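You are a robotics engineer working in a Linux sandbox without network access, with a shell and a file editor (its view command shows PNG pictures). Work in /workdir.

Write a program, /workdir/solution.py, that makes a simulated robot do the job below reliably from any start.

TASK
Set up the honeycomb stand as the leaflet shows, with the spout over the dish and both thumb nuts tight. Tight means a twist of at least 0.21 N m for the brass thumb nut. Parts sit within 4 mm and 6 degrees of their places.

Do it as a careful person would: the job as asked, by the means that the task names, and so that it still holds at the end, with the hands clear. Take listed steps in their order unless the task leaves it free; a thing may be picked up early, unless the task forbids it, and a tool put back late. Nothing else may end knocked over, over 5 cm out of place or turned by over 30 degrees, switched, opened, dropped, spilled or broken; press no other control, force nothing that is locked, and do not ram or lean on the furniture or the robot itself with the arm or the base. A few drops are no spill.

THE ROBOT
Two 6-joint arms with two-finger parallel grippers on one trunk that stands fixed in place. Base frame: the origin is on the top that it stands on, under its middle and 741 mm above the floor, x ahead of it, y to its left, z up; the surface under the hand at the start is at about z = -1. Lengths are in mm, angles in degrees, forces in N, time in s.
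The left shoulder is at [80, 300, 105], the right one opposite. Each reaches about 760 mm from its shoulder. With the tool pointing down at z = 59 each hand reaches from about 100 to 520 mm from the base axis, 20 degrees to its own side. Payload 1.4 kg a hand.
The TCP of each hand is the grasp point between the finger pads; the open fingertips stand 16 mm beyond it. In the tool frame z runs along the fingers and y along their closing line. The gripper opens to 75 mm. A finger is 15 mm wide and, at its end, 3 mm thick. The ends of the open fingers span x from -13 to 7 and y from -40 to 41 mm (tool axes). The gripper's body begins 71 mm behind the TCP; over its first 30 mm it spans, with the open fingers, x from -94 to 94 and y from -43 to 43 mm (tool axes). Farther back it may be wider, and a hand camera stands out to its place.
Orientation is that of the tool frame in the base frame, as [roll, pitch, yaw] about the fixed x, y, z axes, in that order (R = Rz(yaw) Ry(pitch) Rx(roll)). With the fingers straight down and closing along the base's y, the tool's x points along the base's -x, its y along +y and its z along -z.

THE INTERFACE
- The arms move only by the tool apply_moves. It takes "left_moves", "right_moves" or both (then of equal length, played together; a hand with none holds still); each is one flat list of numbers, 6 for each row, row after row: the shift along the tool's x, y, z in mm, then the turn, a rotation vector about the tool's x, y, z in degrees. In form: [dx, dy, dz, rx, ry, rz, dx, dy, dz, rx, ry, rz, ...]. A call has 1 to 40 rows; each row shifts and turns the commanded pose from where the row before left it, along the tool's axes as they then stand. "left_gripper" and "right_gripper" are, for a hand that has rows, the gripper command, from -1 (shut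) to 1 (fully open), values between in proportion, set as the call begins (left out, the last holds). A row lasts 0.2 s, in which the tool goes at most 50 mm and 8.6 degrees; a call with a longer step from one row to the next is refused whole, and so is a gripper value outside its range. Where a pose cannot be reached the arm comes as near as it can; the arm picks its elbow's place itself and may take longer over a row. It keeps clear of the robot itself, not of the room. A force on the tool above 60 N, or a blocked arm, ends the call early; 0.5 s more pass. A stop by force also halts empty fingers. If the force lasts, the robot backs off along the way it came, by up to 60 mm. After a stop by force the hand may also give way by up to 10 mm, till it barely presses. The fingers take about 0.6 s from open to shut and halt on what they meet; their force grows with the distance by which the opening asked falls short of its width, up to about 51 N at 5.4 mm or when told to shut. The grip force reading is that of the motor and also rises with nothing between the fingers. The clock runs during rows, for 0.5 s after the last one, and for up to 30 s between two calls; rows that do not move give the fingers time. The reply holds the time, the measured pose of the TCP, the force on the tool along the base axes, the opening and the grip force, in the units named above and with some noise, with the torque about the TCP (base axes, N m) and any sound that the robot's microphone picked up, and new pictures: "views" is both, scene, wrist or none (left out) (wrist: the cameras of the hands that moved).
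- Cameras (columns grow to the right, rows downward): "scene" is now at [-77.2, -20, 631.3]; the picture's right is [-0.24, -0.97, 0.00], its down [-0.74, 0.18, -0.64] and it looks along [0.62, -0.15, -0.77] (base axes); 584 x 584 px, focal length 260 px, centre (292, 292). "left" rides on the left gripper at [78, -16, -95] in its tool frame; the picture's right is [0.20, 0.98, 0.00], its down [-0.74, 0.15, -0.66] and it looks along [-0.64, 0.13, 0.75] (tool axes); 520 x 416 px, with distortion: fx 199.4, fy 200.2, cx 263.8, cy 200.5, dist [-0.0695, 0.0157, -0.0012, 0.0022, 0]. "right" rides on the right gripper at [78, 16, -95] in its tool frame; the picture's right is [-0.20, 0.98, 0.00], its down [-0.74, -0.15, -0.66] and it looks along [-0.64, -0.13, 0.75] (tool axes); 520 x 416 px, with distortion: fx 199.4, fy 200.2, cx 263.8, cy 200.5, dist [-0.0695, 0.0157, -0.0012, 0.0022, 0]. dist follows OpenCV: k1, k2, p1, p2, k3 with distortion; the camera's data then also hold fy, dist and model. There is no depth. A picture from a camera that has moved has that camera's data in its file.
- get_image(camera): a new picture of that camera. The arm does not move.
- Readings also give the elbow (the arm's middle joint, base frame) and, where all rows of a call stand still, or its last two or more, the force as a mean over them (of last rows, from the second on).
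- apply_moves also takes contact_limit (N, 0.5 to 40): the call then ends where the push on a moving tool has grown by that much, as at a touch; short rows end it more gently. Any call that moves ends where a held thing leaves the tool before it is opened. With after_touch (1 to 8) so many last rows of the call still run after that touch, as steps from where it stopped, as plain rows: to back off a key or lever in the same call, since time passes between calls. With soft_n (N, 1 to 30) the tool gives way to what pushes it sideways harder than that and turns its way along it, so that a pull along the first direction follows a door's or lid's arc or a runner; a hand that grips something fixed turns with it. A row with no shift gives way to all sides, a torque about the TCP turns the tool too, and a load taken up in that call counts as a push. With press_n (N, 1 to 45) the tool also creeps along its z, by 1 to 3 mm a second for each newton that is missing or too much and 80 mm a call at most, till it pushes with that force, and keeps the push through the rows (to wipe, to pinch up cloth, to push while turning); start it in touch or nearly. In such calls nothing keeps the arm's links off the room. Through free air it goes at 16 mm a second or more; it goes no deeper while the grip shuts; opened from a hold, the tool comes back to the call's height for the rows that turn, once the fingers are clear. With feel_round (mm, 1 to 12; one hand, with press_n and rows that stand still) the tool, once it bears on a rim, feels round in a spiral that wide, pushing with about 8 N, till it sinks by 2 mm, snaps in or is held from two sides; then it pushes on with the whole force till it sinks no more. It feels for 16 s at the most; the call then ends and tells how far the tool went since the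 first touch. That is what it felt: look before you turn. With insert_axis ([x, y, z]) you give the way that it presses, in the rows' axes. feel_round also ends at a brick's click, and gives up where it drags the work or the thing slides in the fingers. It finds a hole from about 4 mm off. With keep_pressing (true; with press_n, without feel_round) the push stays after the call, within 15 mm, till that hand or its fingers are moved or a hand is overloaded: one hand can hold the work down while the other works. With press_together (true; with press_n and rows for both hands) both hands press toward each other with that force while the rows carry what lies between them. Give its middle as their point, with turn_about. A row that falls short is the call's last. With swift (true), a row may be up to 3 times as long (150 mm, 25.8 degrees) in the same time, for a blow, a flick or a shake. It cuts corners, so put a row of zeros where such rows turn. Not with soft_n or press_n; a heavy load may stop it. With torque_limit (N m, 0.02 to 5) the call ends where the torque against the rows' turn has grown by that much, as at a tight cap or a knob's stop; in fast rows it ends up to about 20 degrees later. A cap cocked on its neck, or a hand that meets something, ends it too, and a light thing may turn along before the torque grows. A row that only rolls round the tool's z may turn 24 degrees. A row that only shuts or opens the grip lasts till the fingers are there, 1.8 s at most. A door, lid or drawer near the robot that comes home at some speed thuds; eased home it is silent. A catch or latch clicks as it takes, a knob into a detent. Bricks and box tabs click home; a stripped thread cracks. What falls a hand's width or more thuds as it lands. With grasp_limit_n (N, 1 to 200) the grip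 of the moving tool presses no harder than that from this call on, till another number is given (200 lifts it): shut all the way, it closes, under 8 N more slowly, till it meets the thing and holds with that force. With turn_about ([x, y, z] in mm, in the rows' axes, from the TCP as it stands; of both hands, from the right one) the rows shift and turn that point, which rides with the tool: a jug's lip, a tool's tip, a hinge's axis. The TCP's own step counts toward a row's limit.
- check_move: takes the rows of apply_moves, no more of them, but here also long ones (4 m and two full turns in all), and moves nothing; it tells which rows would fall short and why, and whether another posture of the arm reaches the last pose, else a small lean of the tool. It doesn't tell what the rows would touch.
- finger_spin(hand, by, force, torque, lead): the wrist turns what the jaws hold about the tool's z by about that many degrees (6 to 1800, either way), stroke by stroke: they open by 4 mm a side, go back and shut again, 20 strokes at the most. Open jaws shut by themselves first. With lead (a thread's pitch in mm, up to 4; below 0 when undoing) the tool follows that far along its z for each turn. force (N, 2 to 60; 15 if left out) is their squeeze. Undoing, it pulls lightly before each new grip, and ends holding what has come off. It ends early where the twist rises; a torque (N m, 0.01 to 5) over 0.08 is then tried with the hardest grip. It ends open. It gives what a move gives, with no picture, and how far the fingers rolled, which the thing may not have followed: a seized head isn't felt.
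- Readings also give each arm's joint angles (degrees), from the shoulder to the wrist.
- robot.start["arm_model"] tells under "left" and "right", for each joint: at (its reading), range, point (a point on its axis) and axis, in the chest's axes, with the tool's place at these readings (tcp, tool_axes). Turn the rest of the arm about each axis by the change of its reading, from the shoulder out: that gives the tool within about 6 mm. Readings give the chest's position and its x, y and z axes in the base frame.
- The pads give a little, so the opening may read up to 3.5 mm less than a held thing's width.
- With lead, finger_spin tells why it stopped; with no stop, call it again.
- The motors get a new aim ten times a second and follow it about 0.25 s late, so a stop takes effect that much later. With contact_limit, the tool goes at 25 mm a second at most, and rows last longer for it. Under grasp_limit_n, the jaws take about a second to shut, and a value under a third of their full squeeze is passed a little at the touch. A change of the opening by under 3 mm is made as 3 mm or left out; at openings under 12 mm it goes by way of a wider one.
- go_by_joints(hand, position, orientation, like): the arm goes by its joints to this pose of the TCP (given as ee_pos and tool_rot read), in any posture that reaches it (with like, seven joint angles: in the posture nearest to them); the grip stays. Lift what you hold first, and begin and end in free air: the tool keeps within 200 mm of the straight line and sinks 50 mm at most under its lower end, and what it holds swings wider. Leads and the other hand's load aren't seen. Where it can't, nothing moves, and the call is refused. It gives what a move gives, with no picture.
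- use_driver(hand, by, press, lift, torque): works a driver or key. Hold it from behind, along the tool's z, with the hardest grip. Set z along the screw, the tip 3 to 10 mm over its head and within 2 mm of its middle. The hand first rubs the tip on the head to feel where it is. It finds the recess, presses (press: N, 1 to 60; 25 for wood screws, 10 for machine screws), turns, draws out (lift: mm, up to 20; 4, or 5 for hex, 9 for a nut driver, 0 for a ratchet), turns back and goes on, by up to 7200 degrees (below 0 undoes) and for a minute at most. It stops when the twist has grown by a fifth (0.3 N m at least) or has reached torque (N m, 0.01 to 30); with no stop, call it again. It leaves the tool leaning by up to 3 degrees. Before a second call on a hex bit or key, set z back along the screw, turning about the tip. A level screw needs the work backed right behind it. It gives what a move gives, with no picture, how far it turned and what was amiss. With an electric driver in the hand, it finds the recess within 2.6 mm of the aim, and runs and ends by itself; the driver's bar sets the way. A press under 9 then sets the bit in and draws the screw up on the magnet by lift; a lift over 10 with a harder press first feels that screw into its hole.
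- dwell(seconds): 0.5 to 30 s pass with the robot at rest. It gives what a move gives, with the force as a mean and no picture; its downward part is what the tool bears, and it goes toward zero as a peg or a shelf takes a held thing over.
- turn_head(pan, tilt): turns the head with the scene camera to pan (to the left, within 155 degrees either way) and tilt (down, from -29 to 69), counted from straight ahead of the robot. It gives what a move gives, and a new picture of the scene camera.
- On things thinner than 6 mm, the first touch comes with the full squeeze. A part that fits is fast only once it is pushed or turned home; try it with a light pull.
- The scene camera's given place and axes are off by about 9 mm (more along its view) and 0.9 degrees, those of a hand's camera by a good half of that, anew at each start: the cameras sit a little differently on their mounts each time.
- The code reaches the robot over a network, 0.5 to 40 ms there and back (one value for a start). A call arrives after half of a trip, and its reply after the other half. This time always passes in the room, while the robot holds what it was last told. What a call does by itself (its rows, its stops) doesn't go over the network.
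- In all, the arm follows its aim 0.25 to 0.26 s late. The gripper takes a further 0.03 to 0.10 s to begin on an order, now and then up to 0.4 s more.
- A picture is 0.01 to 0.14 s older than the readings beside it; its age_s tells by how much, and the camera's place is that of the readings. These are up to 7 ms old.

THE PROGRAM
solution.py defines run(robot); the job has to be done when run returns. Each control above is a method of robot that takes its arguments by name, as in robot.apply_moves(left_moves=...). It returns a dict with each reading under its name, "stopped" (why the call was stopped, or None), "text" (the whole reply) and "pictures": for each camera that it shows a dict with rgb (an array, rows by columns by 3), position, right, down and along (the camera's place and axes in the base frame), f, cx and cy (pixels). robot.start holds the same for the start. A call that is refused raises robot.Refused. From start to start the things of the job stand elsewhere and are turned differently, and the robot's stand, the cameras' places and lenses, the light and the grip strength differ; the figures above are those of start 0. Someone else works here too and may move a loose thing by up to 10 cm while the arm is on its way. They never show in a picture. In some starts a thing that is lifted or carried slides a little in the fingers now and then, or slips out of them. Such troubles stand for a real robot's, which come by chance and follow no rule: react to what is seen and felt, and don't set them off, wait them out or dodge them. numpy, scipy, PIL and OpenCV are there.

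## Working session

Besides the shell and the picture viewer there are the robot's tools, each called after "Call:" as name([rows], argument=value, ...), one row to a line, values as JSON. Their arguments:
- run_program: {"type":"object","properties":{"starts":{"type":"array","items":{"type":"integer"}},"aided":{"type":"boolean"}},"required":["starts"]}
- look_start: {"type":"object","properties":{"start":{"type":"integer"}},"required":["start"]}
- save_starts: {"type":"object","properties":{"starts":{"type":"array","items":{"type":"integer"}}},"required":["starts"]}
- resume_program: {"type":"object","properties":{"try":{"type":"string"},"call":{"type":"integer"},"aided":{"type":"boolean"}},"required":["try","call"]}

Start 0 reads:
time_s: 0.0
left_ee_pos: [396.0, 296.7, 102.4]
left_tool_rot: [-179.8, -1.7, 180.0]
left_force: [0.6, 0.4, -0.1]
left_wrist_torque: [0.01, -0.03, 0.0]
left_gripper_width: 75.1
left_grip_force: 0.0
left_joint angles: [0.4, 25.8, 0.0, 78.3, 77.6, 89.8, 0.4]
left_elbow: [195.0, 299.1, 342.9]
right_ee_pos: [398.3, -295.6, 119.8]
right_tool_rot: [179.5, -1.3, -179.7]
right_force: [1.1, -0.4, 0.2]
right_wrist_torque: [0.01, -0.02, 0.02]
right_gripper_width: 75.1
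right_grip_force: 0.1
right_joint angles: [0.5, 26.1, 0.0, 73.8, 81.4, 89.5, 0.2]
right_elbow: [196.1, -299.1, 342.0]
chest position: [-0.2, 0.1, 104.8]
chest axes: [[1.0, 0.0, 0.0], [0.0, 1.0, 0.0], [0.0, 0.0, 1.0]]
head pan, tilt: [-13.6, 50.0]
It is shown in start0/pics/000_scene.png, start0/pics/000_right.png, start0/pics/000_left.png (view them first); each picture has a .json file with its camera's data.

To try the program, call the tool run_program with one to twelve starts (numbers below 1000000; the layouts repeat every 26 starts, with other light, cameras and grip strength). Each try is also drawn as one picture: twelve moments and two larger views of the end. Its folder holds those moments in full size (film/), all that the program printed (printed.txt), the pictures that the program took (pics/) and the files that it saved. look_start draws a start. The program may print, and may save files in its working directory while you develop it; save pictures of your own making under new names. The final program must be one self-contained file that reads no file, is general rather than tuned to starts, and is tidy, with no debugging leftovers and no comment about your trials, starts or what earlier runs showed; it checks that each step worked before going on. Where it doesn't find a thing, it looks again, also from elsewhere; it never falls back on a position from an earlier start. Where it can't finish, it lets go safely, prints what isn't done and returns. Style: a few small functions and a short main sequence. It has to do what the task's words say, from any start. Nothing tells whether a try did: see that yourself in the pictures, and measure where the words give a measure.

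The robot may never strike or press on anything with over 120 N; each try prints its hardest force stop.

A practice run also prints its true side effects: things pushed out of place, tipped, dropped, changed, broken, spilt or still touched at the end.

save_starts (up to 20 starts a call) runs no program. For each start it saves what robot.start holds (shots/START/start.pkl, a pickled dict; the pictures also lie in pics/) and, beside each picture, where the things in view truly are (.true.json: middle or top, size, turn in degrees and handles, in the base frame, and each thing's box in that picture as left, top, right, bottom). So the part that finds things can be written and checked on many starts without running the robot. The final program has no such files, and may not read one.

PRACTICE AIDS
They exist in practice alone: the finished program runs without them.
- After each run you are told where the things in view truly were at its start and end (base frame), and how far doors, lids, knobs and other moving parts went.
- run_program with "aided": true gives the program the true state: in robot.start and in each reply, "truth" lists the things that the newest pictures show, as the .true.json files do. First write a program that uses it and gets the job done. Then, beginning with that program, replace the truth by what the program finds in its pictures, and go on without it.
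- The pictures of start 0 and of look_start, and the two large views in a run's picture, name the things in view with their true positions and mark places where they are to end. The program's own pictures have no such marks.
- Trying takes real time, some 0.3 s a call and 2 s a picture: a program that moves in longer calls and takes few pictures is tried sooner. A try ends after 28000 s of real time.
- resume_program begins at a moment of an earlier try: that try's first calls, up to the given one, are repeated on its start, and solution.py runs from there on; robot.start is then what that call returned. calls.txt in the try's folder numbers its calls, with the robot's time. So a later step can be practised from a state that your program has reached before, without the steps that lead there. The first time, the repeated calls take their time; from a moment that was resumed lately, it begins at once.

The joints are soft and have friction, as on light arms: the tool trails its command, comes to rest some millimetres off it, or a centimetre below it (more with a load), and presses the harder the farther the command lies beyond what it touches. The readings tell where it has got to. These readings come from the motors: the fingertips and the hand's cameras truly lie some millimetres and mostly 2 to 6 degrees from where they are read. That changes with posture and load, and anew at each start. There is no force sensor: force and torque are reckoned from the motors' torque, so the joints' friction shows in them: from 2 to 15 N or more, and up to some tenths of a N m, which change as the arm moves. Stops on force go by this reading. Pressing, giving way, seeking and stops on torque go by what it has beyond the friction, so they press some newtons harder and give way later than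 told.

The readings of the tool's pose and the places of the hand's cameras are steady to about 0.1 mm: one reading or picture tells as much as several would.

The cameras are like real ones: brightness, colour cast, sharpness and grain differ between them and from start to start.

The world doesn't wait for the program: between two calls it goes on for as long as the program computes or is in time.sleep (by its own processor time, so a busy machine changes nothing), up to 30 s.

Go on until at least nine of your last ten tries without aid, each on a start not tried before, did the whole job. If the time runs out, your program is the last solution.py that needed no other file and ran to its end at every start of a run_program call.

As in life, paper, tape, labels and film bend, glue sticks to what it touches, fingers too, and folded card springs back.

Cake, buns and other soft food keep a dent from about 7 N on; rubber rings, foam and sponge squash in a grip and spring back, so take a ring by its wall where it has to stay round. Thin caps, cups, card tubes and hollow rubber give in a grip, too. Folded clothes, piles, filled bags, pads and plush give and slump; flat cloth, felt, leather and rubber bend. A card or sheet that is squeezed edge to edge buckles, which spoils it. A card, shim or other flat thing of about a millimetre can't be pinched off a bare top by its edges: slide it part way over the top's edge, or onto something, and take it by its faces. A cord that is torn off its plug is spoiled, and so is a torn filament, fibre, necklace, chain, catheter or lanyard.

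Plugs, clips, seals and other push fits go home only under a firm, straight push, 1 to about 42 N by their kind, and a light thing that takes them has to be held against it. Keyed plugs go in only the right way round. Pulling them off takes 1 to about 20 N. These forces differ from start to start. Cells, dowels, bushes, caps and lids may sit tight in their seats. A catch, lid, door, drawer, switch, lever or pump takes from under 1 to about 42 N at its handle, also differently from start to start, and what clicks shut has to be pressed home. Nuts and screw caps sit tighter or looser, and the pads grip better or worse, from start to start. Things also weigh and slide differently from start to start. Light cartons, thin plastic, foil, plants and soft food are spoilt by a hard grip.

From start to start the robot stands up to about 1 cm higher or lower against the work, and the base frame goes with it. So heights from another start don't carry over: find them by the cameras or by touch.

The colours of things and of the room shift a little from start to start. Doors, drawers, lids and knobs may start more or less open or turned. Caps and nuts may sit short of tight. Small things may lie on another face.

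View /workdir/start0/pics/000_scene.png

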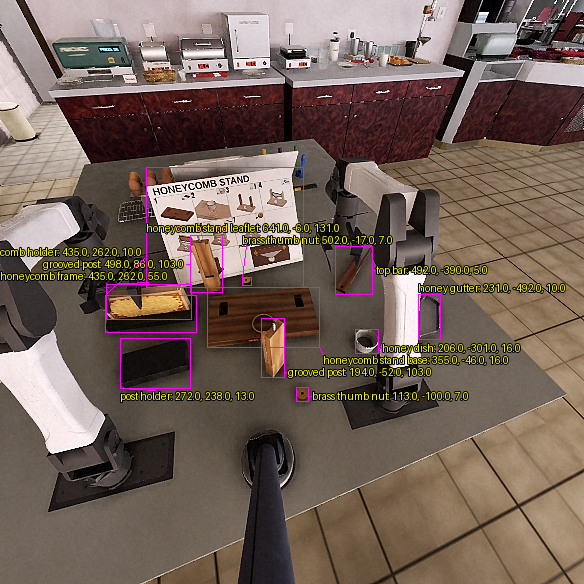

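View /workdir/start0/pics/000_right.png

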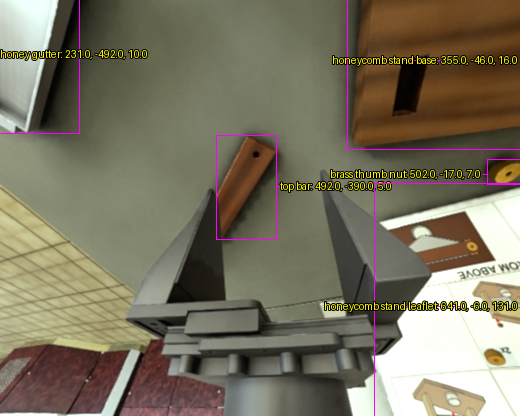

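View /workdir/start0/pics/000_left.png

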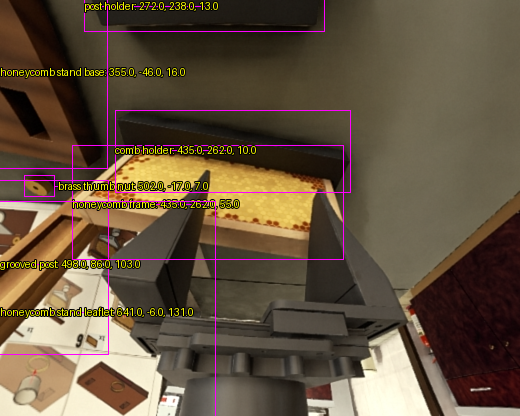

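```bash
cd /workdir; find . -type f | head -50; for f in start0/pics/*.json; do echo $f; cat $f; echo; done; nproc; free -g; python3 -c "import cv2, scipy, numpy; print(cv2.__version__, scipy.__version__, numpy.__version__)"
```

```text
./start0/pics/000_scene.png
./start0/pics/000_left.json
./start0/pics/000_left.png
./start0/pics/000_scene.json
./start0/pics/000_right.png
./start0/pics/000_right.json
start0/pics/000_left.json
{"position": [321.8, 281.9, 200.1], "right": [-0.2043, 0.9789, 0.0039], "down": [0.7579, 0.1556, 0.6335], "along": [0.6196, 0.1324, -0.7738], "f": 199.4, "cx": 263.8, "cy": 200.5, "fy": 200.2, "dist": [-0.0695, 0.0157, -0.0012, 0.0022, 0], "model": "radial", "age_s": 0.045}
start0/pics/000_right.json
{"position": [323.8, -280.6, 216.2], "right": [0.1973, 0.9804, 0.0042], "down": [0.7548, -0.1547, 0.6374], "along": [0.6256, -0.1225, -0.7704], "f": 199.4, "cx": 263.8, "cy": 200.5, "fy": 200.2, "dist": [-0.0695, 0.0157, -0.0012, 0.0022, 0], "model": "radial", "age_s": 0.037}
start0/pics/000_scene.json
{"position": [-77.2, -20.0, 631.3], "right": [-0.2352, -0.9719, 0.0], "down": [-0.7446, 0.1802, -0.6427], "along": [0.6247, -0.1512, -0.7661], "f": 260.5, "cx": 292.0, "cy": 292.0, "age_s": 0.036}
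2
               total        used        free      shared  buff/cache   available
Mem:               3           0           3           0           0           3
Swap:              0           0           0
4.12.0 1.16.1 2.3.5
```

Call:
save_starts(starts=[0,1,2,3,4,5,6,7,8,9,10,11,12])

```text
shots/0: start.pkl, pics/000_scene.true.json, pics/000_right.true.json, pics/000_left.true.json
shots/1: start.pkl, pics/000_scene.true.json, pics/000_right.true.json, pics/000_left.true.json
shots/2: start.pkl, pics/000_scene.true.json, pics/000_right.true.json, pics/000_left.true.json
shots/3: start.pkl, pics/000_scene.true.json, pics/000_right.true.json, pics/000_left.true.json
shots/4: start.pkl, pics/000_scene.true.json, pics/000_right.true.json, pics/000_left.true.json
shots/5: start.pkl, pics/000_scene.true.json, pics/000_right.true.json, pics/000_left.true.json
shots/6: start.pkl, pics/000_scene.true.json, pics/000_right.true.json, pics/000_left.true.json
shots/7: start.pkl, pics/000_scene.true.json, pics/000_right.true.json, pics/000_left.true.json
shots/8: start.pkl, pics/000_scene.true.json, pics/000_right.true.json, pics/000_left.true.json
shots/9: start.pkl, pics/000_scene.true.json, pics/000_right.true.json, pics/000_left.true.json
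shots/10: start.pkl, pics/000_scene.true.json, pics/000_right.true.json, pics/000_left.true.json
shots/11: start.pkl, pics/000_scene.true.json, pics/000_right.true.json, pics/000_left.true.json
shots/12: start.pkl, pics/000_scene.true.json, pics/000_right.true.json, pics/000_left.true.json
```

Call:
look_start(start=0)

```text
time_s: 0.0
left_ee_pos: [396.0, 296.7, 102.4]
left_tool_rot: [-179.8, -1.7, 180.0]
left_force: [0.6, 0.4, -0.1]
left_wrist_torque: [0.01, -0.03, 0.0]
left_gripper_width: 75.1
left_grip_force: 0.0
left_joint angles: [0.4, 25.8, 0.0, 78.3, 77.6, 89.8, 0.4]
left_elbow: [195.0, 299.1, 342.9]
right_ee_pos: [398.3, -295.6, 119.8]
right_tool_rot: [179.5, -1.3, -179.7]
right_force: [1.1, -0.4, 0.2]
right_wrist_torque: [0.01, -0.02, 0.02]
right_gripper_width: 75.1
right_grip_force: 0.1
right_joint angles: [0.5, 26.1, 0.0, 73.8, 81.4, 89.5, 0.2]
right_elbow: [196.1, -299.1, 342.0]
chest position: [-0.2, 0.1, 104.8]
chest axes: [[1.0, 0.0, 0.0], [0.0, 1.0, 0.0], [0.0, 0.0, 1.0]]
head pan, tilt: [-13.6, 50.0]
pictures: runs/002_start0/pics/000_scene.png, runs/002_start0/pics/000_right.png, runs/002_start0/pics/000_left.png
```

Call:
save_starts(starts=[13,14,15,16,17,18,19,20,21,22,23,24,25])

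```text
shots/13: start.pkl, pics/000_scene.true.json, pics/000_right.true.json, pics/000_left.true.json
shots/14: start.pkl, pics/000_scene.true.json, pics/000_right.true.json, pics/000_left.true.json
shots/15: start.pkl, pics/000_scene.true.json, pics/000_right.true.json, pics/000_left.true.json
shots/16: start.pkl, pics/000_scene.true.json, pics/000_right.true.json, pics/000_left.true.json
shots/17: start.pkl, pics/000_scene.true.json, pics/000_right.true.json, pics/000_left.true.json
shots/18: start.pkl, pics/000_scene.true.json, pics/000_right.true.json, pics/000_left.true.json
shots/19: start.pkl, pics/000_scene.true.json, pics/000_right.true.json, pics/000_left.true.json
shots/20: start.pkl, pics/000_scene.true.json, pics/000_right.true.json, pics/000_left.true.json
shots/21: start.pkl, pics/000_scene.true.json, pics/000_right.true.json, pics/000_left.true.json
shots/22: start.pkl, pics/000_scene.true.json, pics/000_right.true.json, pics/000_left.true.json
shots/23: start.pkl, pics/000_scene.true.json, pics/000_right.true.json, pics/000_left.true.json
shots/24: start.pkl, pics/000_scene.true.json, pics/000_right.true.json, pics/000_left.true.json
shots/25: start.pkl, pics/000_scene.true.json, pics/000_right.true.json, pics/000_left.true.json
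```

```bash
cd /workdir; cat shots/0/pics/000_scene.true.json; echo; python3 -c "
import pickle
d=pickle.load(open('shots/0/start.pkl','rb'))
for k,v in d.items():
    if k!='pictures': print(k, v)
for k,v in d['pictures'].items():
    print(k,{a:b for a,b in v.items() if a!='rgb'})
"; ls shots/0/pics
```

```text
{"time_s": 0.0, "things": [{"name": "honeycomb stand base", "centre": [355.0, -46.0, 16.0], "size": [300.0, 158.0, 34.0], "yaw": -95.0, "tilt": 0, "foot_top_z": [-1.0, 33.0], "box": [207, 287, 319, 347]}, {"name": "grooved post", "centre": [194.0, -52.0, 103.0], "size": [22.0, 46.0, 209.0], "yaw": 42.0, "tilt": 0, "foot_top_z": [-1.0, 208.0], "box": [261, 318, 284, 377]}, {"name": "grooved post", "centre": [498.0, 86.0, 103.0], "size": [22.0, 46.0, 209.0], "yaw": 177.0, "tilt": 0, "foot_top_z": [-1.0, 208.0], "box": [190, 235, 222, 292]}, {"name": "honey dish", "centre": [206.0, -301.0, 16.0], "size": [60.0, 60.0, 34.0], "yaw": 80.0, "tilt": 0, "foot_top_z": [-1.0, 33.0], "box": [355, 329, 378, 353]}, {"name": "honey gutter", "centre": [231.0, -492.0, 10.0], "size": [212.0, 86.0, 22.0], "yaw": -60.0, "tilt": 0, "foot_top_z": [-1.0, 21.0], "box": [418, 294, 440, 339]}, {"name": "honeycomb frame", "centre": [435.0, 262.0, 55.0], "size": [212.0, 24.0, 100.0], "yaw": -93.0, "tilt": 0, "foot_top_z": [5.0, 105.0], "box": [106, 284, 191, 319]}, {"name": "top bar", "centre": [492.0, -390.0, 5.0], "size": [254.0, 36.0, 12.0], "yaw": 136.0, "tilt": 0, "foot_top_z": [-1.0, 11.0], "box": [335, 246, 372, 294]}, {"name": "brass thumb nut", "centre": [502.0, -17.0, 7.0], "size": [28.0, 28.0, 16.0], "yaw": 103.0, "tilt": 0, "foot_top_z": [-1.0, 15.0], "box": [242, 277, 251, 285]}, {"name": "brass thumb nut", "centre": [113.0, -100.0, 7.0], "size": [28.0, 28.0, 16.0], "yaw": -180.0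, "tilt": 0, "foot_top_z": [-1.0, 15.0], "box": [296, 387, 308, 401]}, {"name": "comb holder", "centre": [435.0, 262.0, 10.0], "size": [230.0, 80.0, 22.0], "yaw": -93.0, "tilt": 0, "foot_top_z": [-1.0, 21.0], "box": [105, 295, 196, 332]}, {"name": "post holder", "centre": [272.0, 238.0, 13.0], "size": [150.0, 80.0, 28.0], "yaw": -85.0, "tilt": 180, "foot_top_z": [-1.0, 27.0], "box": [120, 338, 190, 388]}, {"name": "honeycomb stand leaflet", "centre": [641.0, -6.0, 131.0], "size": [420.0, 193.0, 265.0], "yaw": -84.0, "tilt": 0, "foot_top_z": [-1.0, 264.0], "box": [146, 167, 303, 287]}]}
stopped None
text time_s: 0.0
left_ee_pos: [396.0, 296.7, 102.4]
left_tool_rot: [-179.8, -1.7, 180.0]
left_force: [0.6, 0.4, -0.1]
left_wrist_torque: [0.01, -0.03, 0.0]
left_gripper_width: 75.1
left_grip_force: 0.0
left_joint angles: [0.4, 25.8, 0.0, 78.3, 77.6, 89.8, 0.4]
left_elbow: [195.0, 299.1, 342.9]
right_ee_pos: [398.3, -295.6, 119.8]
right_tool_rot: [179.5, -1.3, -179.7]
right_force: [1.1, -0.4, 0.2]
right_wrist_torque: [0.01, -0.02, 0.02]
right_gripper_width: 75.1
right_grip_force: 0.1
right_joint angles: [0.5, 26.1, 0.0, 73.8, 81.4, 89.5, 0.2]
right_elbow: [196.1, -299.1, 342.0]
chest position: [-0.2, 0.1, 104.8]
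chest axes: [[1.0, 0.0, 0.0], [0.0, 1.0, 0.0], [0.0, 0.0, 1.0]]
head pan, tilt: [-13.6, 50.0]
time_s 0.0
left_ee_pos [396.0, 296.7, 102.4]
left_tool_rot [-179.8, -1.7, 180.0]
left_force [0.6, 0.4, -0.1]
left_wrist_torque [0.01, -0.03, 0.0]
left_gripper_width 75.1
left_grip_force 0.0
left_joint angles [0.4, 25.8, 0.0, 78.3, 77.6, 89.8, 0.4]
left_elbow [195.0, 299.1, 342.9]
right_ee_pos [398.3, -295.6, 119.8]
right_tool_rot [179.5, -1.3, -179.7]
right_force [1.1, -0.4, 0.2]
right_wrist_torque [0.01, -0.02, 0.02]
right_gripper_width 75.1
right_grip_force 0.1
right_joint angles [0.5, 26.1, 0.0, 73.8, 81.4, 89.5, 0.2]
right_elbow [196.1, -299.1, 342.0]
chest position [-0.2, 0.1, 104.8]
chest axes [[1.0, 0.0, 0.0], [0.0, 1.0, 0.0], [0.0, 0.0, 1.0]]
head pan, tilt [-13.6, 50.0]
arm_model {'left': {'at': [0.39, 25.76, 0.0, 78.31, 77.61, 89.78, 0.42], 'range': [[-148.0, 173.0], [-88.0, 118.0], [0.0, 0.0], [2.0, 175.0], [-88.0, 88.0], [2.0, 178.0], [-118.0, 118.0]], 'point': [[60.0, 300.0, -40.9], [80.0, 299.8, 0.0], [80.0, 299.8, 0.0], [194.7, 299.0, 237.8], [447.0, 297.3, 236.4], [484.3, 297.1, 161.3], [443.8, 297.2, 127.2]], 'axis': [[0.0, 0.0, -1.0], [0.0069, 1.0, 0.0], [0.0, 0.0, 0.0], [0.0069, 1.0, 0.0], [0.0069, 1.0, 0.0], [0.9995, -0.0069, -0.0293], [0.0294, 0.0037, 0.9996]], 'slides': [False, False, False, False, False, False, False], 'tcp': [395.9, 296.7, -2.5], 'tool_axes': [[-0.9996, -0.0004, 0.0294], [-0.0005, 1.0, -0.0037], [-0.0294, -0.0037, -0.9996]]}, 'right': {'at': [0.47, 26.06, 0.0, 73.85, 81.4, 89.53, 0.18], 'range': [[-148.0, 173.0], [-88.0, 118.0], [0.0, 0.0], [2.0, 175.0], [-88.0, 88.0], [2.0, 178.0], [-118.0, 118.0]], 'point': [[60.0, -300.0, -40.9], [80.0, -299.8, 0.0], [80.0, -299.8, 0.0], [196.0, -298.9, 237.2], [447.6, -296.8, 254.1], [485.4, -296.5, 179.3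], [445.1, -296.5, 144.9]], 'axis': [[0.0, 0.0, 1.0], [-0.0082, 1.0, 0.0], [0.0, 0.0, 0.0], [-0.0082, 1.0, 0.0], [-0.0082, 1.0, 0.0], [-0.9997, -0.0082, 0.0228], [-0.0228, 0.008, -0.9997]], 'slides': [False, False, False, False, False, False, False], 'tcp': [398.2, -295.7, 14.9], 'tool_axes': [[-0.9997, -0.005, 0.0228], [-0.0049, 1.0, 0.0081], [-0.0228, 0.008, -0.9997]]}}
scene {'position': array([-77.2, -20. , 631.3]), 'right': array([-0.2352, -0.9719,  0.    ]), 'down': array([-0.7446,  0.1802, -0.6427]), 'along': array([ 0.6247, -0.1512, -0.7661]), 'f': 260.5, 'cx': 292.0, 'cy': 292.0, 'age_s': 0.036}
right {'position': array([ 323.8, -280.6,  216.2]), 'right': array([0.1973, 0.9804, 0.0042]), 'down': array([ 0.7548, -0.1547,  0.6374]), 'along': array([ 0.6256, -0.1225, -0.7704]), 'f': 199.4, 'cx': 263.8, 'cy': 200.5, 'fy': 200.2, 'dist': array([-0.0695,  0.0157, -0.0012,  0.0022,  0.    ]), 'model': 'radial', 'age_s': 0.037}
left {'position': array([321.8, 281.9, 200.1]), 'right': array([-0.2043,  0.9789,  0.0039]), 'down': array([0.7579, 0.1556, 0.6335]), 'along': array([ 0.6196,  0.1324, -0.7738]), 'f': 199.4, 'cx': 263.8, 'cy': 200.5, 'fy': 200.2, 'dist': array([-0.0695,  0.0157, -0.0012,  0.0022,  0.    ]), 'model': 'radial', 'age_s': 0.045}
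000_left.json
000_left.png
000_left.true.json
000_right.json
000_right.png
000_right.true.json
000_scene.json
000_scene.png
000_scene.true.json
```

```bash
cd /workdir; mkdir -p tmp; cat > tmp/list.py <<'E'
import json
for s in range(26):
    th={}
    seen=[]
    for c in ('scene','left','right'):
        for t in json.load(open(f'shots/{s}/pics/000_{c}.true.json'))['things']:
            key=(t['name'],tuple(t['centre']))
            if key not in th: th[key]=t
    print('---',s)
    for (n,c),t in th.items():
        print(f"  {n:26s} {c} size {t['size']} yaw {t['yaw']} tilt {t['tilt']}", {k:v for k,v in t.items() if k not in('name','centre','size','yaw','tilt','foot_top_z','box')} or '')
E
python3 tmp/list.py | head -180
python3 -c "
from PIL import Image
im=Image.open('shots/0/pics/000_scene.png').crop((130,150,320,300)).resize((1330,1050),Image.LANCZOS); im.save('tmp/a.png')"
```

```text
--- 0
  honeycomb stand base       (355.0, -46.0, 16.0) size [300.0, 158.0, 34.0] yaw -95.0 tilt 0 
  grooved post               (194.0, -52.0, 103.0) size [22.0, 46.0, 209.0] yaw 42.0 tilt 0 
  grooved post               (498.0, 86.0, 103.0) size [22.0, 46.0, 209.0] yaw 177.0 tilt 0 
  honey dish                 (206.0, -301.0, 16.0) size [60.0, 60.0, 34.0] yaw 80.0 tilt 0 
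  honey gutter               (231.0, -492.0, 10.0) size [212.0, 86.0, 22.0] yaw -60.0 tilt 0 
  honeycomb frame            (435.0, 262.0, 55.0) size [212.0, 24.0, 100.0] yaw -93.0 tilt 0 
  top bar                    (492.0, -390.0, 5.0) size [254.0, 36.0, 12.0] yaw 136.0 tilt 0 
  brass thumb nut            (502.0, -17.0, 7.0) size [28.0, 28.0, 16.0] yaw 103.0 tilt 0 
  brass thumb nut            (113.0, -100.0, 7.0) size [28.0, 28.0, 16.0] yaw -180.0 tilt 0 
  comb holder                (435.0, 262.0, 10.0) size [230.0, 80.0, 22.0] yaw -93.0 tilt 0 
  post holder                (272.0, 238.0, 13.0) size [150.0, 80.0, 28.0] yaw -85.0 tilt 180 
  honeycomb stand leaflet    (641.0, -6.0, 131.0) size [420.0, 193.0, 265.0] yaw -84.0 tilt 0 
--- 1
  honeycomb stand base       (355.0, -239.0, 12.0) size [300.0, 158.0, 34.0] yaw -85.0 tilt 0 
  grooved post               (121.0, 6.0, 100.0) size [22.0, 46.0, 209.0] yaw -154.0 tilt 0 
  grooved post               (190.0, -175.0, 100.0) size [22.0, 46.0, 209.0] yaw -99.0 tilt 0 
  honey dish                 (261.0, -511.0, 13.0) size [60.0, 60.0, 34.0] yaw -178.0 tilt 0 
  honey gutter               (506.0, -560.0, 6.0) size [212.0, 86.0, 22.0] yaw -84.0 tilt 0 
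  honeycomb frame            (414.0, 82.0, 51.0) size [212.0, 24.0, 100.0] yaw -74.0 tilt 0 
  top bar                    (387.0, -534.0, 1.0) size [254.0, 36.0, 12.0] yaw -74.0 tilt 0 
  brass thumb nut            (482.0, -178.0, 3.0) size [28.0, 28.0, 16.0] yaw 24.0 tilt 0 
  brass thumb nut            (189.0, -621.0, 3.0) size [28.0, 28.0, 16.0] yaw 109.0 tilt 0 
  comb holder                (414.0, 82.0, 6.0) size [230.0, 80.0, 22.0] yaw -74.0 tilt 0 
  honeycomb stand leaflet    (648.0, -292.0, 128.0) size [420.0, 193.0, 265.0] yaw -83.0 tilt 0 
  post holder                (282.0, 34.0, 9.0) size [150.0, 80.0, 28.0] yaw -84.0 tilt 0 
--- 2
  honeycomb stand base       (263.0, 57.0, 9.0) size [300.0, 158.0, 34.0] yaw -91.0 tilt 0 
  grooved post               (132.0, 361.0, 96.0) size [22.0, 46.0, 209.0] yaw 80.0 tilt 0 
  grooved post               (81.0, 124.0, 96.0) size [22.0, 46.0, 209.0] yaw 64.0 tilt 0 
  honey dish                 (31.0, -125.0, 9.0) size [60.0, 60.0, 34.0] yaw -134.0 tilt 0 
  honey gutter               (492.0, -333.0, 3.0) size [212.0, 86.0, 22.0] yaw 51.0 tilt 0 
  honeycomb frame            (403.0, 386.0, 48.0) size [212.0, 24.0, 100.0] yaw -94.0 tilt 0 
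  top bar                    (224.0, -261.0, -2.0) size [254.0, 36.0, 12.0] yaw -103.0 tilt 0 
  brass thumb nut            (434.0, 72.0, 0.0) size [28.0, 28.0, 16.0] yaw 28.0 tilt 0 
  brass thumb nut            (438.0, -35.0, 0.0) size [28.0, 28.0, 16.0] yaw -175.0 tilt 0 
  comb holder                (403.0, 386.0, 3.0) size [230.0, 80.0, 22.0] yaw -94.0 tilt 0 
  post holder                (235.0, 352.0, 6.0) size [150.0, 80.0, 28.0] yaw -89.0 tilt 0 
  honeycomb stand leaflet    (579.0, 70.0, 124.0) size [420.0, 193.0, 265.0] yaw -86.0 tilt 0 
--- 3
  honeycomb stand base       (307.0, -211.0, 13.0) size [300.0, 158.0, 34.0] yaw -100.0 tilt 0 
  grooved post               (151.0, 37.0, 100.0) size [22.0, 46.0, 209.0] yaw 2.0 tilt 0 
  grooved post               (119.0, -25.0, 100.0) size [22.0, 46.0, 209.0] yaw 2.0 tilt 0 
  honey dish                 (222.0, -515.0, 13.0) size [60.0, 60.0, 34.0] yaw 128.0 tilt 0 
  honey gutter               (440.0, -524.0, 7.0) size [212.0, 86.0, 22.0] yaw -104.0 tilt 0 
  honeycomb frame            (412.0, 122.0, 52.0) size [212.0, 24.0, 100.0] yaw -101.0 tilt 0 
  top bar                    (317.0, -606.0, 2.0) size [254.0, 36.0, 12.0] yaw -96.0 tilt 0 
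  brass thumb nut            (166.0, -93.0, 4.0) size [28.0, 28.0, 16.0] yaw 161.0 tilt 0 
  brass thumb nut            (300.0, -419.0, 4.0) size [28.0, 28.0, 16.0] yaw 140.0 tilt 0 
  comb holder                (412.0, 122.0, 7.0) size [230.0, 80.0, 22.0] yaw -101.0 tilt 0 
  post holder                (291.0, 96.0, 10.0) size [150.0, 80.0, 28.0] yaw -90.0 tilt 0 
  honeycomb stand leaflet    (628.0, -156.0, 128.0) size [420.0, 193.0, 265.0] yaw -89.0 tilt 0 
--- 4
  honeycomb stand base       (310.0, 244.0, 12.0) size [300.0, 158.0, 34.0] yaw 169.0 tilt 0 
  grooved post               (142.0, 604.0, 100.0) size [22.0, 46.0, 209.0] yaw -105.0 tilt 0 
  grooved post               (105.0, 482.0, 100.0) size [22.0, 46.0, 209.0] yaw -16.0 tilt 0 
  honey dish                 (39.0, 106.0, 13.0) size [60.0, 60.0, 34.0] yaw -122.0 tilt 0 
  honey gutter               (508.0, -142.0, 6.0) size [212.0, 86.0, 22.0] yaw 71.0 tilt 0 
  honeycomb frame            (435.0, 516.0, 51.0) size [212.0, 24.0, 100.0] yaw -83.0 tilt 0 
  top bar                    (246.0, -117.0, 1.0) size [254.0, 36.0, 12.0] yaw 50.0 tilt 0 
  brass thumb nut            (200.0, 65.0, 3.0) size [28.0, 28.0, 16.0] yaw -47.0 tilt 0 
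  brass thumb nut            (338.0, 51.0, 3.0) size [28.0, 28.0, 16.0] yaw -172.0 tilt 0 
  honeycomb stand leaflet    (605.0, 253.0, 128.0) size [420.0, 193.0, 265.0] yaw -95.0 tilt 0 
  comb holder                (435.0, 516.0, 6.0) size [230.0, 80.0, 22.0] yaw -83.0 tilt 0 
  post holder                (282.0, 512.0, 9.0) size [150.0, 80.0, 28.0] yaw -93.0 tilt 0 
--- 5
  honeycomb stand base       (319.0, -240.0, 15.0) size [300.0, 158.0, 34.0] yaw 13.0 tilt 0 
  grooved post               (92.0, -31.0, 103.0) size [22.0, 46.0, 209.0] yaw -72.0 tilt 0 
  grooved post               (206.0, 24.0, 103.0) size [22.0, 46.0, 209.0] yaw 140.0 tilt 0 
  honey dish                 (187.0, -638.0, 15.0) size [60.0, 60.0, 34.0] yaw -50.0 tilt 0 
  honey gutter               (422.0, -507.0, 9.0) size [212.0, 86.0, 22.0] yaw -100.0 tilt 0 
  honeycomb frame            (454.0, 8.0, 54.0) size [212.0, 24.0, 100.0] yaw -102.0 tilt 0 
  top bar                    (318.0, -594.0, 4.0) size [254.0, 36.0, 12.0] yaw -91.0 tilt 0 
  brass thumb nut            (191.0, -482.0, 6.0) size [28.0, 28.0, 16.0] yaw 127.0 tilt 0 
  post holder                (316.0, 104.0, 12.0) size [150.0, 80.0, 28.0] yaw -96.0 tilt 0 
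  honeycomb stand leaflet    (630.0, -222.0, 131.0) size [420.0, 193.0, 265.0] yaw -96.0 tilt 0 
  comb holder                (454.0, 8.0, 9.0) size [230.0, 80.0, 22.0] yaw -102.0 tilt 0 
--- 6
  honeycomb stand base       (367.0, 262.0, 8.0) size [300.0, 158.0, 34.0] yaw -97.0 tilt 0 
  grooved post               (369.0, 529.0, 95.0) size [22.0, 46.0, 209.0] yaw 44.0 tilt 0 
  grooved post               (281.0, 662.0, 95.0) size [22.0, 46.0, 209.0] yaw -79.0 tilt 0 
  honey dish                 (207.0, -104.0, 8.0) size [60.0, 60.0, 34.0] yaw -93.0 tilt 0 
  honey gutter               (500.0, -158.0, 2.0) size [212.0, 86.0, 22.0] yaw 103.0 tilt 0 
  honeycomb frame            (498.0, 550.0, 47.0) size [212.0, 24.0, 100.0] yaw -91.0 tilt 0 
  top bar                    (199.0, 47.0, -3.0) size [254.0, 36.0, 12.0] yaw -180.0 tilt 0 
  brass thumb nut            (233.0, 239.0, -1.0) size [28.0, 28.0, 16.0] yaw -115.0 tilt 0 
  brass thumb nut            (360.0, -231.0, -1.0) size [28.0, 28.0, 16.0] yaw 132.0 tilt 0 
  honeycomb stand leaflet    (642.0, 196.0, 123.0) size [420.0, 193.0, 265.0] yaw -91.0 tilt 0 
  comb holder                (498.0, 550.0, 2.0) size [230.0, 80.0, 22.0] yaw -91.0 tilt 0 
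  post holder                (254.0, 571.0, 5.0) size [150.0, 80.0, 28.0] yaw -91.0 tilt 0 
--- 7
  honeycomb stand base       (320.0, 96.0, 8.0) size [300.0, 158.0, 34.0] yaw -96.0 tilt 0 
  grooved post               (381.0, 329.0, 96.0) size [22.0, 46.0, 209.0] yaw 29.0 tilt 0 
  grooved post               (176.0, 181.0, 96.0) size [22.0, 46.0, 209.0] yaw 136.0 tilt 0 
  honey dish                 (232.0, -162.0, 8.0) size [60.0, 60.0, 34.0] yaw 71.0 tilt 0 
  honey gutter               (491.0, -327.0, 2.0) size [212.0, 86.0, 22.0] yaw -85.0 tilt 0 
  honeycomb frame            (471.0, 409.0, 47.0) size [212.0, 24.0, 100.0] yaw -97.0 tilt 0 
  top bar                    (328.0, -202.0, -3.0) size [254.0, 36.0, 12.0] yaw 72.0 tilt 0 
  brass thumb nut            (483.0, 83.0, -1.0) size [28.0, 28.0, 16.0] yaw 39.0 tilt 0 
  brass thumb nut            (446.0, -174.0, -1.0) size [28.0, 28.0, 16.0] yaw -166.0 tilt 0 
  post holder                (317.0, 373.0, 5.0) size [150.0, 80.0, 28.0] yaw 85.0 tilt 180 
  comb holder                (471.0, 409.0, 2.0) size [230.0, 80.0, 22.0] yaw -97.0 tilt 0 
  honeycomb stand leaflet    (632.0, 60.0, 124.0) size [420.0, 193.0, 265.0] yaw -94.0 tilt 0 
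--- 8
  honeycomb stand base       (294.0, 35.0, 8.0) size [300.0, 158.0, 34.0] yaw 10.0 tilt 0 
  grooved post               (193.0, 445.0, 95.0) size [22.0, 46.0, 209.0] yaw 124.0 tilt 0 
  grooved post               (468.0, 310.0, 95.0) size [22.0, 46.0, 209.0] yaw -170.0 tilt 0 
  honey dish                 (212.0, -231.0, 8.0) size [60.0, 60.0, 34.0] yaw 88.0 tilt 0 
  honey gutter               (425.0, -267.0, 2.0) size [212.0, 86.0, 22.0] yaw -95.0 tilt 0 
  honeycomb frame            (355.0, 269.0, 47.0) size [212.0, 24.0, 100.0] yaw -75.0 tilt 0 
  top bar                    (317.0, -207.0, -3.0) size [254.0, 36.0, 12.0] yaw -81.0 tilt 0 
  brass thumb nut            (170.0, -144.0, -1.0) size [28.0, 28.0, 16.0] yaw -77.0 tilt 0 
  brass thumb nut            (527.0, -344.0, -1.0) size [28.0, 28.0, 16.0] yaw 111.0 tilt 0 
  comb holder                (355.0, 269.0, 2.0) size [230.0, 80.0, 22.0] yaw -75.0 tilt 0 
  post holder                (224.0, 317.0, 5.0) size [150.0, 80.0, 28.0] yaw -85.0 tilt 180 
  honeycomb stand leaflet    (584.0, 38.0, 124.0) size [420.0, 193.0, 265.0] yaw -86.0 tilt 0 
--- 9
  honeycomb stand base       (368.0, 36.0, 17.0) size [300.0, 158.0, 34.0] yaw -97.0 tilt 0 
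  grooved post               (182.0, 78.0, 104.0) size [22.0, 46.0, 209.0] yaw 56.0 tilt 0 
  grooved post               (408.0, 451.0, 104.0) size [22.0, 46.0, 209.0] yaw -83.0 tilt 0 
  honey dish                 (142.0, -21.0, 17.0) size [60.0, 60.0, 34.0] yaw 176.0 tilt 0 
  honey gutter               (462.0, -250.0, 11.0) size [212.0, 86.0, 22.0] yaw 86.0 tilt 0 
  honeycomb frame            (513.0, 302.0, 56.0) size [212.0, 24.0, 100.0] yaw -96.0 tilt 0 
  top bar                    (185.0, -251.0, 6.0) size [254.0, 36.0, 12.0] yaw 98.0 tilt 0 
  brass thumb nut            (377.0, -198.0, 8.0) size [28.0, 28.0, 16.0] yaw 130.0 tilt 0 
  brass thumb nut            (232.0, 134.0, 8.0) size [28.0, 28.0, 16.0] yaw -122.0 tilt 0 
  post holder                (353.0, 330.0, 14.0) size [150.0, 80.0, 28.0] yaw 83.0 tilt 180 
  comb holder                (513.0, 302.0, 11.0) size [230.0, 80.0, 22.0] yaw -96.0 tilt 0 
  honeycomb stand leaflet    (659.0, 1.0, 132.0) size [420.0, 193.0, 265.0] yaw -97.0 tilt 0 
--- 10
  honeycomb stand base       (257.0, 110.0, 12.0) size [300.0, 158.0, 34.0] yaw 5.0 tilt 0 
  grooved post               (273.0, 520.0, 99.0) size [22.0, 46.0, 209.0] yaw -52.0 tilt 0 
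  grooved post               (448.0, 180.0, 99.0) size [22.0, 46.0, 209.0] yaw 23.0 tilt 0 
  honey dish                 (220.0, -210.0, 12.0) size [60.0, 60.0, 34.0] yaw -170.0 tilt 0 
  honey gutter               (557.0, -210.0, 6.0) size [212.0, 86.0, 22.0] yaw -152.0 tilt 0 
  honeycomb frame            (435.0, 373.0, 51.0) size [212.0, 24.0, 100.0] yaw -75.0 tilt 0 
  top bar                    (372.0, -229.0, 1.0) size [254.0, 36.0, 12.0] yaw -87.0 tilt 0 
  brass thumb nut            (372.0, -49.0, 3.0) size [28.0, 28.0, 16.0] yaw -8.0 tilt 0 
  brass thumb nut            (238.0, -49.0, 3.0) size [28.0, 28.0, 16.0] yaw 161.0 tilt 0 
  comb holder                (435.0, 373.0, 6.0) size [230.0, 80.0, 22.0] yaw -75.0 tilt 0 
  post holder                (266.0, 395.0, 35.0) size [150.0, 80.0, 28.0] yaw -85.0 tilt 90 
  honeycomb stand leaflet    (641.0, 115.0, 127.0) size [420.0, 193.0, 265.0] yaw -83.0 tilt 0 
--- 11
  honeycomb stand base       (389.0, -26.0, 8.0) size [300.0, 158.0, 34.0] yaw 85.0 tilt 0 
  grooved post               (203.0, 22.0, 96.0) size [22.0, 46.0, 209.0] yaw -122.0 tilt 0 
  grooved post               (381.0, 255.0, 96.0) size [22.0, 46.0, 209.0] yaw 31.0 tilt 0 
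  honey dish                 (239.0, -139.0, 8.0) size [60.0, 60.0, 34.0] yaw 147.0 tilt 0 
  honey gutter               (455.0, -319.0, 2.0) size [212.0, 86.0, 22.0] yaw -86.0 tilt 0 
  honeycomb frame            (469.0, 316.0, 47.0) size [212.0, 24.0, 100.0] yaw -86.0 tilt 0 
  top bar                    (280.0, -368.0, -3.0) size [254.0, 36.0, 12.0] yaw -102.0 tilt 0 
  brass thumb nut            (581.0, -386.0, -1.0) size [28.0, 28.0, 16.0] yaw 143.0 tilt 0 
  brass thumb nut            (123.0, -194.0, -1.0) size [28.0, 28.0, 16.0] yaw 122.0 tilt 0 
  post holder                (293.0, 270.0, 5.0) size [150.0, 80.0, 28.0] yaw -89.0 tilt 0 
  comb holder                (469.0, 316.0, 2.0) size [230.0, 80.0, 22.0] yaw -86.0 tilt 0 
  honeycomb stand leaflet    (621.0, -69.0, 124.0) size [420.0, 193.0, 265.0] yaw -91.0 tilt 0 
--- 12
  honeycomb stand base       (324.0, -63.0, 9.0) size [300.0, 158.0, 34.0] yaw -10.0 tilt 0 
  grooved post               (544.0, 190.0, 96.0) size [22.0, 46.0, 209.0] yaw 53.0 tilt 0 
  grooved post               (157.0, 148.0, 96.0) size [22.0, 46.0, 209.0] yaw -3.0 tilt 0 
  honey gutter               (663.0, -477.0, 3.0) size [212.0, 86.0, 22.0] yaw -36.0 tilt 0 
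  honeycomb frame            (440.0, 223.0, 48.0) size [212.0, 24.0, 100.0] yaw -83.0 tilt 0 
  top bar                    (305.0, -376.0, -2.0) size [254.0, 36.0, 12.0] yaw -105.0 tilt 0 
  brass thumb nut            (413.0, -321.0, 0.0) size [28.0, 28.0, 16.0] yaw 136.0 tilt 0 
  brass thumb nut            (488.0, -259.0, 0.0) size [28.0, 28.0, 16.0] yaw -79.0 tilt 0 
  comb holder                (440.0, 223.0, 3.0) size [230.0, 80.0, 22.0] yaw -83.0 tilt 0 
  post holder                (312.0, 178.0, 6.0) size [150.0, 80.0, 28.0] yaw -86.0 tilt 0 
  honeycomb stand leaflet    (636.0, -139.0, 124.0) size [420.0, 193.0, 265.0] yaw -79.0 tilt 0 
--- 13
  honeycomb stand base       (270.0, 117.0, 15.0) size [300.0, 158.0, 34.0] yaw 92.0 tilt 0 
  grooved post               (182.0, 337.0, 103.0) size [22.0, 46.0, 209.0] yaw -15.0 tilt 0 
  grooved post               (364.0, 342.0, 103.0) size [22.0, 46.0, 209.0] yaw -149.0 tilt 0 
  honey dish                 (299.0, -268.0, 15.0) size [60.0, 60.0, 34.0] yaw 28.0 tilt 0 
  honey gutter               (526.0, -202.0, 9.0) size [212.0, 86.0, 22.0] yaw -168.0 tilt 0 
  honeycomb frame            (448.0, 435.0, 54.0) size [212.0, 24.0, 100.0] yaw -79.0 tilt 0 
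  top bar                    (374.0, -215.0, 4.0) size [254.0, 36.0, 12.0] yaw -88.0 tilt 0 
  brass thumb nut            (421.0, -391.0, 6.0) size [28.0, 28.0, 16.0] yaw -4.0 tilt 0 
  brass thumb nut            (226.0, -83.0, 6.0) size [28.0, 28.0, 16.0] yaw 175.0 tilt 0 
  post holder                (278.0, 384.0, 12.0) size [150.0, 80.0, 28.0] yaw -86.0 tilt 180 
  comb holder                (448.0, 435.0, 9.0) size [230.0, 80.0, 22.0] yaw -79.0 tilt 0 
--- 14Traceback (most recent call last):
  File "/workdir/tmp/list.py", line 11, in <module>
    print(f"  {n:26s} {c} size {t['size']} yaw {t['yaw']} tilt {t['tilt']}", {k:v for k,v in t.items() if k not in('name','centre','size','yaw','tilt','foot_top_z','box')} or '')
    ~~~~~^^^^^^^^^^^^^^^^^^^^^^^^^^^^^^^^^^^^^^^^^^^^^^^^^^^^^^^^^^^^^^^^^^^^^^^^^^^^^^^^^^^^^^^^^^^^^^^^^^^^^^^^^^^^^^^^^^^^^^^^^^^^^^^^^^^^^^^^^^^^^^^^^^^^^^^^^^^^^^^^^^^^^^^^^
BrokenPipeError: [Errno 32] Broken pipe
```

View /workdir/tmp/a.png

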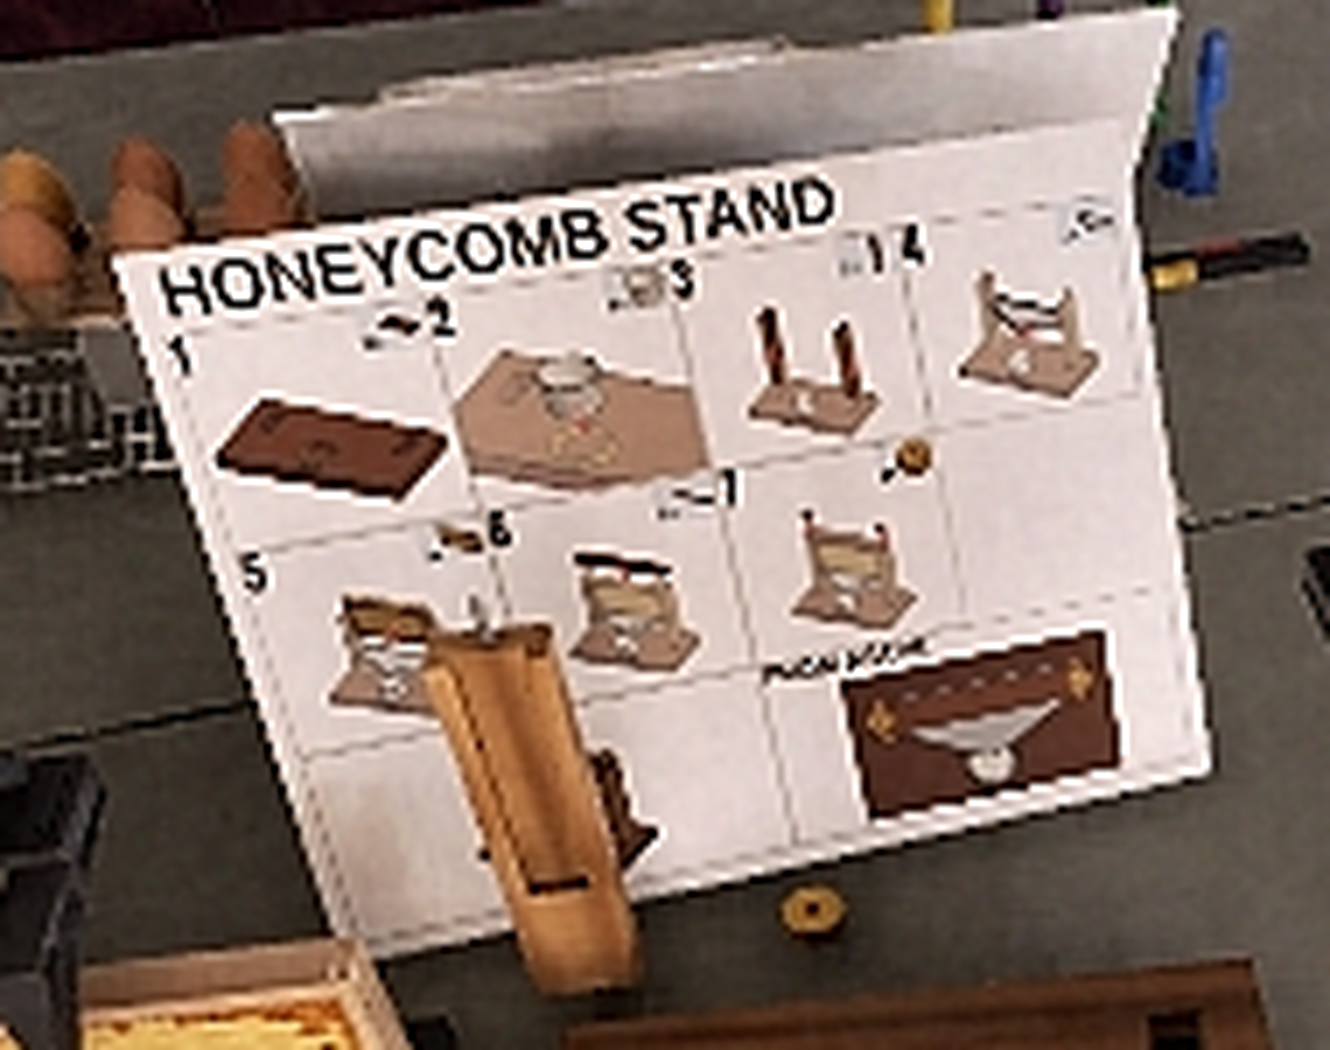

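```bash
cd /workdir; cat > tmp/list2.py <<'E'
import json
short={'honeycomb stand base':'base','grooved post':'post','honey dish':'dish','honey gutter':'gut','honeycomb frame':'frame','top bar':'bar','brass thumb nut':'nut','comb holder':'ch','post holder':'ph','honeycomb stand leaflet':'leaf'}
for s in range(14,26):
    th={}
    for c in ('scene','left','right'):
        for t in json.load(open(f'shots/{s}/pics/000_{c}.true.json'))['things']:
            key=(t['name'],tuple(t['centre']))
            if key not in th: th[key]=t
    print(s, '; '.join(f"{short.get(n,n)} {int(c[0])},{int(c[1])} y{int(t['yaw'])}"+(f" T{t['tilt']}" if t['tilt'] else '') for (n,c),t in th.items() if n!='comb holder'))
E
python3 tmp/list2.py
python3 -c "
from PIL import Image
W=Image.new('RGB',(584*3,440*3))
for i,s in enumerate(range(1,10)):
    W.paste(Image.open(f'shots/{s}/pics/000_scene.png').crop((0,100,584,540)),((i%3)*584,(i//3)*440))
W.save('tmp/a.png')"
```

```text
14 base 339,140 y-173; post 172,372 y176; post 555,390 y83; dish 94,-83 y60; gut 560,-221 y-10; frame 396,393 y-99; bar 277,-276 y-90; nut 367,-14 y63; nut 385,-116 y10; ph 274,364 y-86; leaf 615,126 y-89
15 base 233,-57 y-127; post 215,170 y169; post 374,347 y-164; dish 175,-425 y-116; gut 531,-444 y-169; frame 481,225 y-89; bar 324,-383 y-72; nut 218,-274 y-77; nut 414,-183 y66; ph 333,210 y-95; leaf 645,-17 y-91
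16 base 395,205 y-78; post 558,480 y-162; post 234,187 y89; dish 273,-111 y87; gut 485,-233 y-112; frame 459,510 y-90; bar 357,-119 y-96; nut 131,52 y-69; nut 244,-11 y-55; ph 307,495 y-92 T180; leaf 632,189 y-93
17 base 227,42 y134; post 433,29 y119; post 346,354 y-2; dish 242,-186 y14; gut 531,-333 y-85; frame 458,295 y-85; bar 347,-314 y-91; nut 487,-57 y-97; nut 488,-123 y127; ph 275,306 y-84 T90; leaf 648,51 y-83
18 base 290,113 y151; post 496,233 y165; post 362,312 y-59; dish 219,-147 y77; gut 549,-205 y107; frame 445,424 y-83; bar 377,-282 y98; nut 503,66 y-86; nut 252,-340 y-26; ph 289,403 y-85 T180
19 base 302,86 y90; post 177,482 y66; post 357,556 y-110; dish 87,-121 y172; gut 569,-234 y-12; frame 476,414 y-87; bar 279,-215 y100; nut 170,76 y24; nut 437,201 y19; ph 294,417 y-91; leaf 638,123 y-91
20 base 401,99 y-92; post 152,125 y-9; post 171,-34 y48; dish 258,-177 y172; gut 508,-251 y167; frame 438,439 y-93; bar 356,-203 y-90; nut 370,-408 y-148; nut 168,38 y-94; ph 295,390 y91 T180; leaf 644,106 y-89
21 base 291,-58 y9; post 182,121 y19; post 222,358 y-51; dish 285,-362 y21; gut 509,-430 y-79; frame 505,201 y-101; bar 390,-370 y-85; nut 144,-283 y-162; nut 134,-202 y34; ph 353,258 y-94; leaf 665,-44 y-96
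22 base 388,107 y-102; post 425,591 y129; post 536,212 y63; dish 258,-275 y-114; gut 458,-225 y-124; frame 533,428 y-96; bar 152,83 y-86; nut 520,22 y-169; nut 223,-101 y51; ph 358,442 y85 T180; leaf 675,124 y-95
23 base 309,10 y25; post 172,198 y-141; post 368,389 y31; dish 143,-432 y-131; gut 483,-338 y-174; frame 474,306 y-88; bar 315,-339 y-85; nut 275,-173 y-25; nut 185,-243 y50; ph 313,272 y-92; leaf 638,22 y-91
24 base 473,82 y-145; post 449,426 y-174; post 650,73 y122; dish 90,-54 y-161; gut 268,-212 y61; frame 741,260 y-144; bar 200,-92 y-146; nut 326,213 y-41; nut 150,206 y94; ph 629,344 y40 T180; leaf 664,-84 y-139; egg pan leaflet 735,-304 y40; slotted bridge 666,-578 y40
25 base 267,146 y175; post 355,312 y-97; post 532,443 y2; dish 184,-86 y-125; gut 440,-50 y-1; frame 451,437 y-86; bar 453,-271 y-21; nut 475,188 y128; nut 245,-165 y-119; ph 329,470 y-90 T180; leaf 681,179 y-91
```

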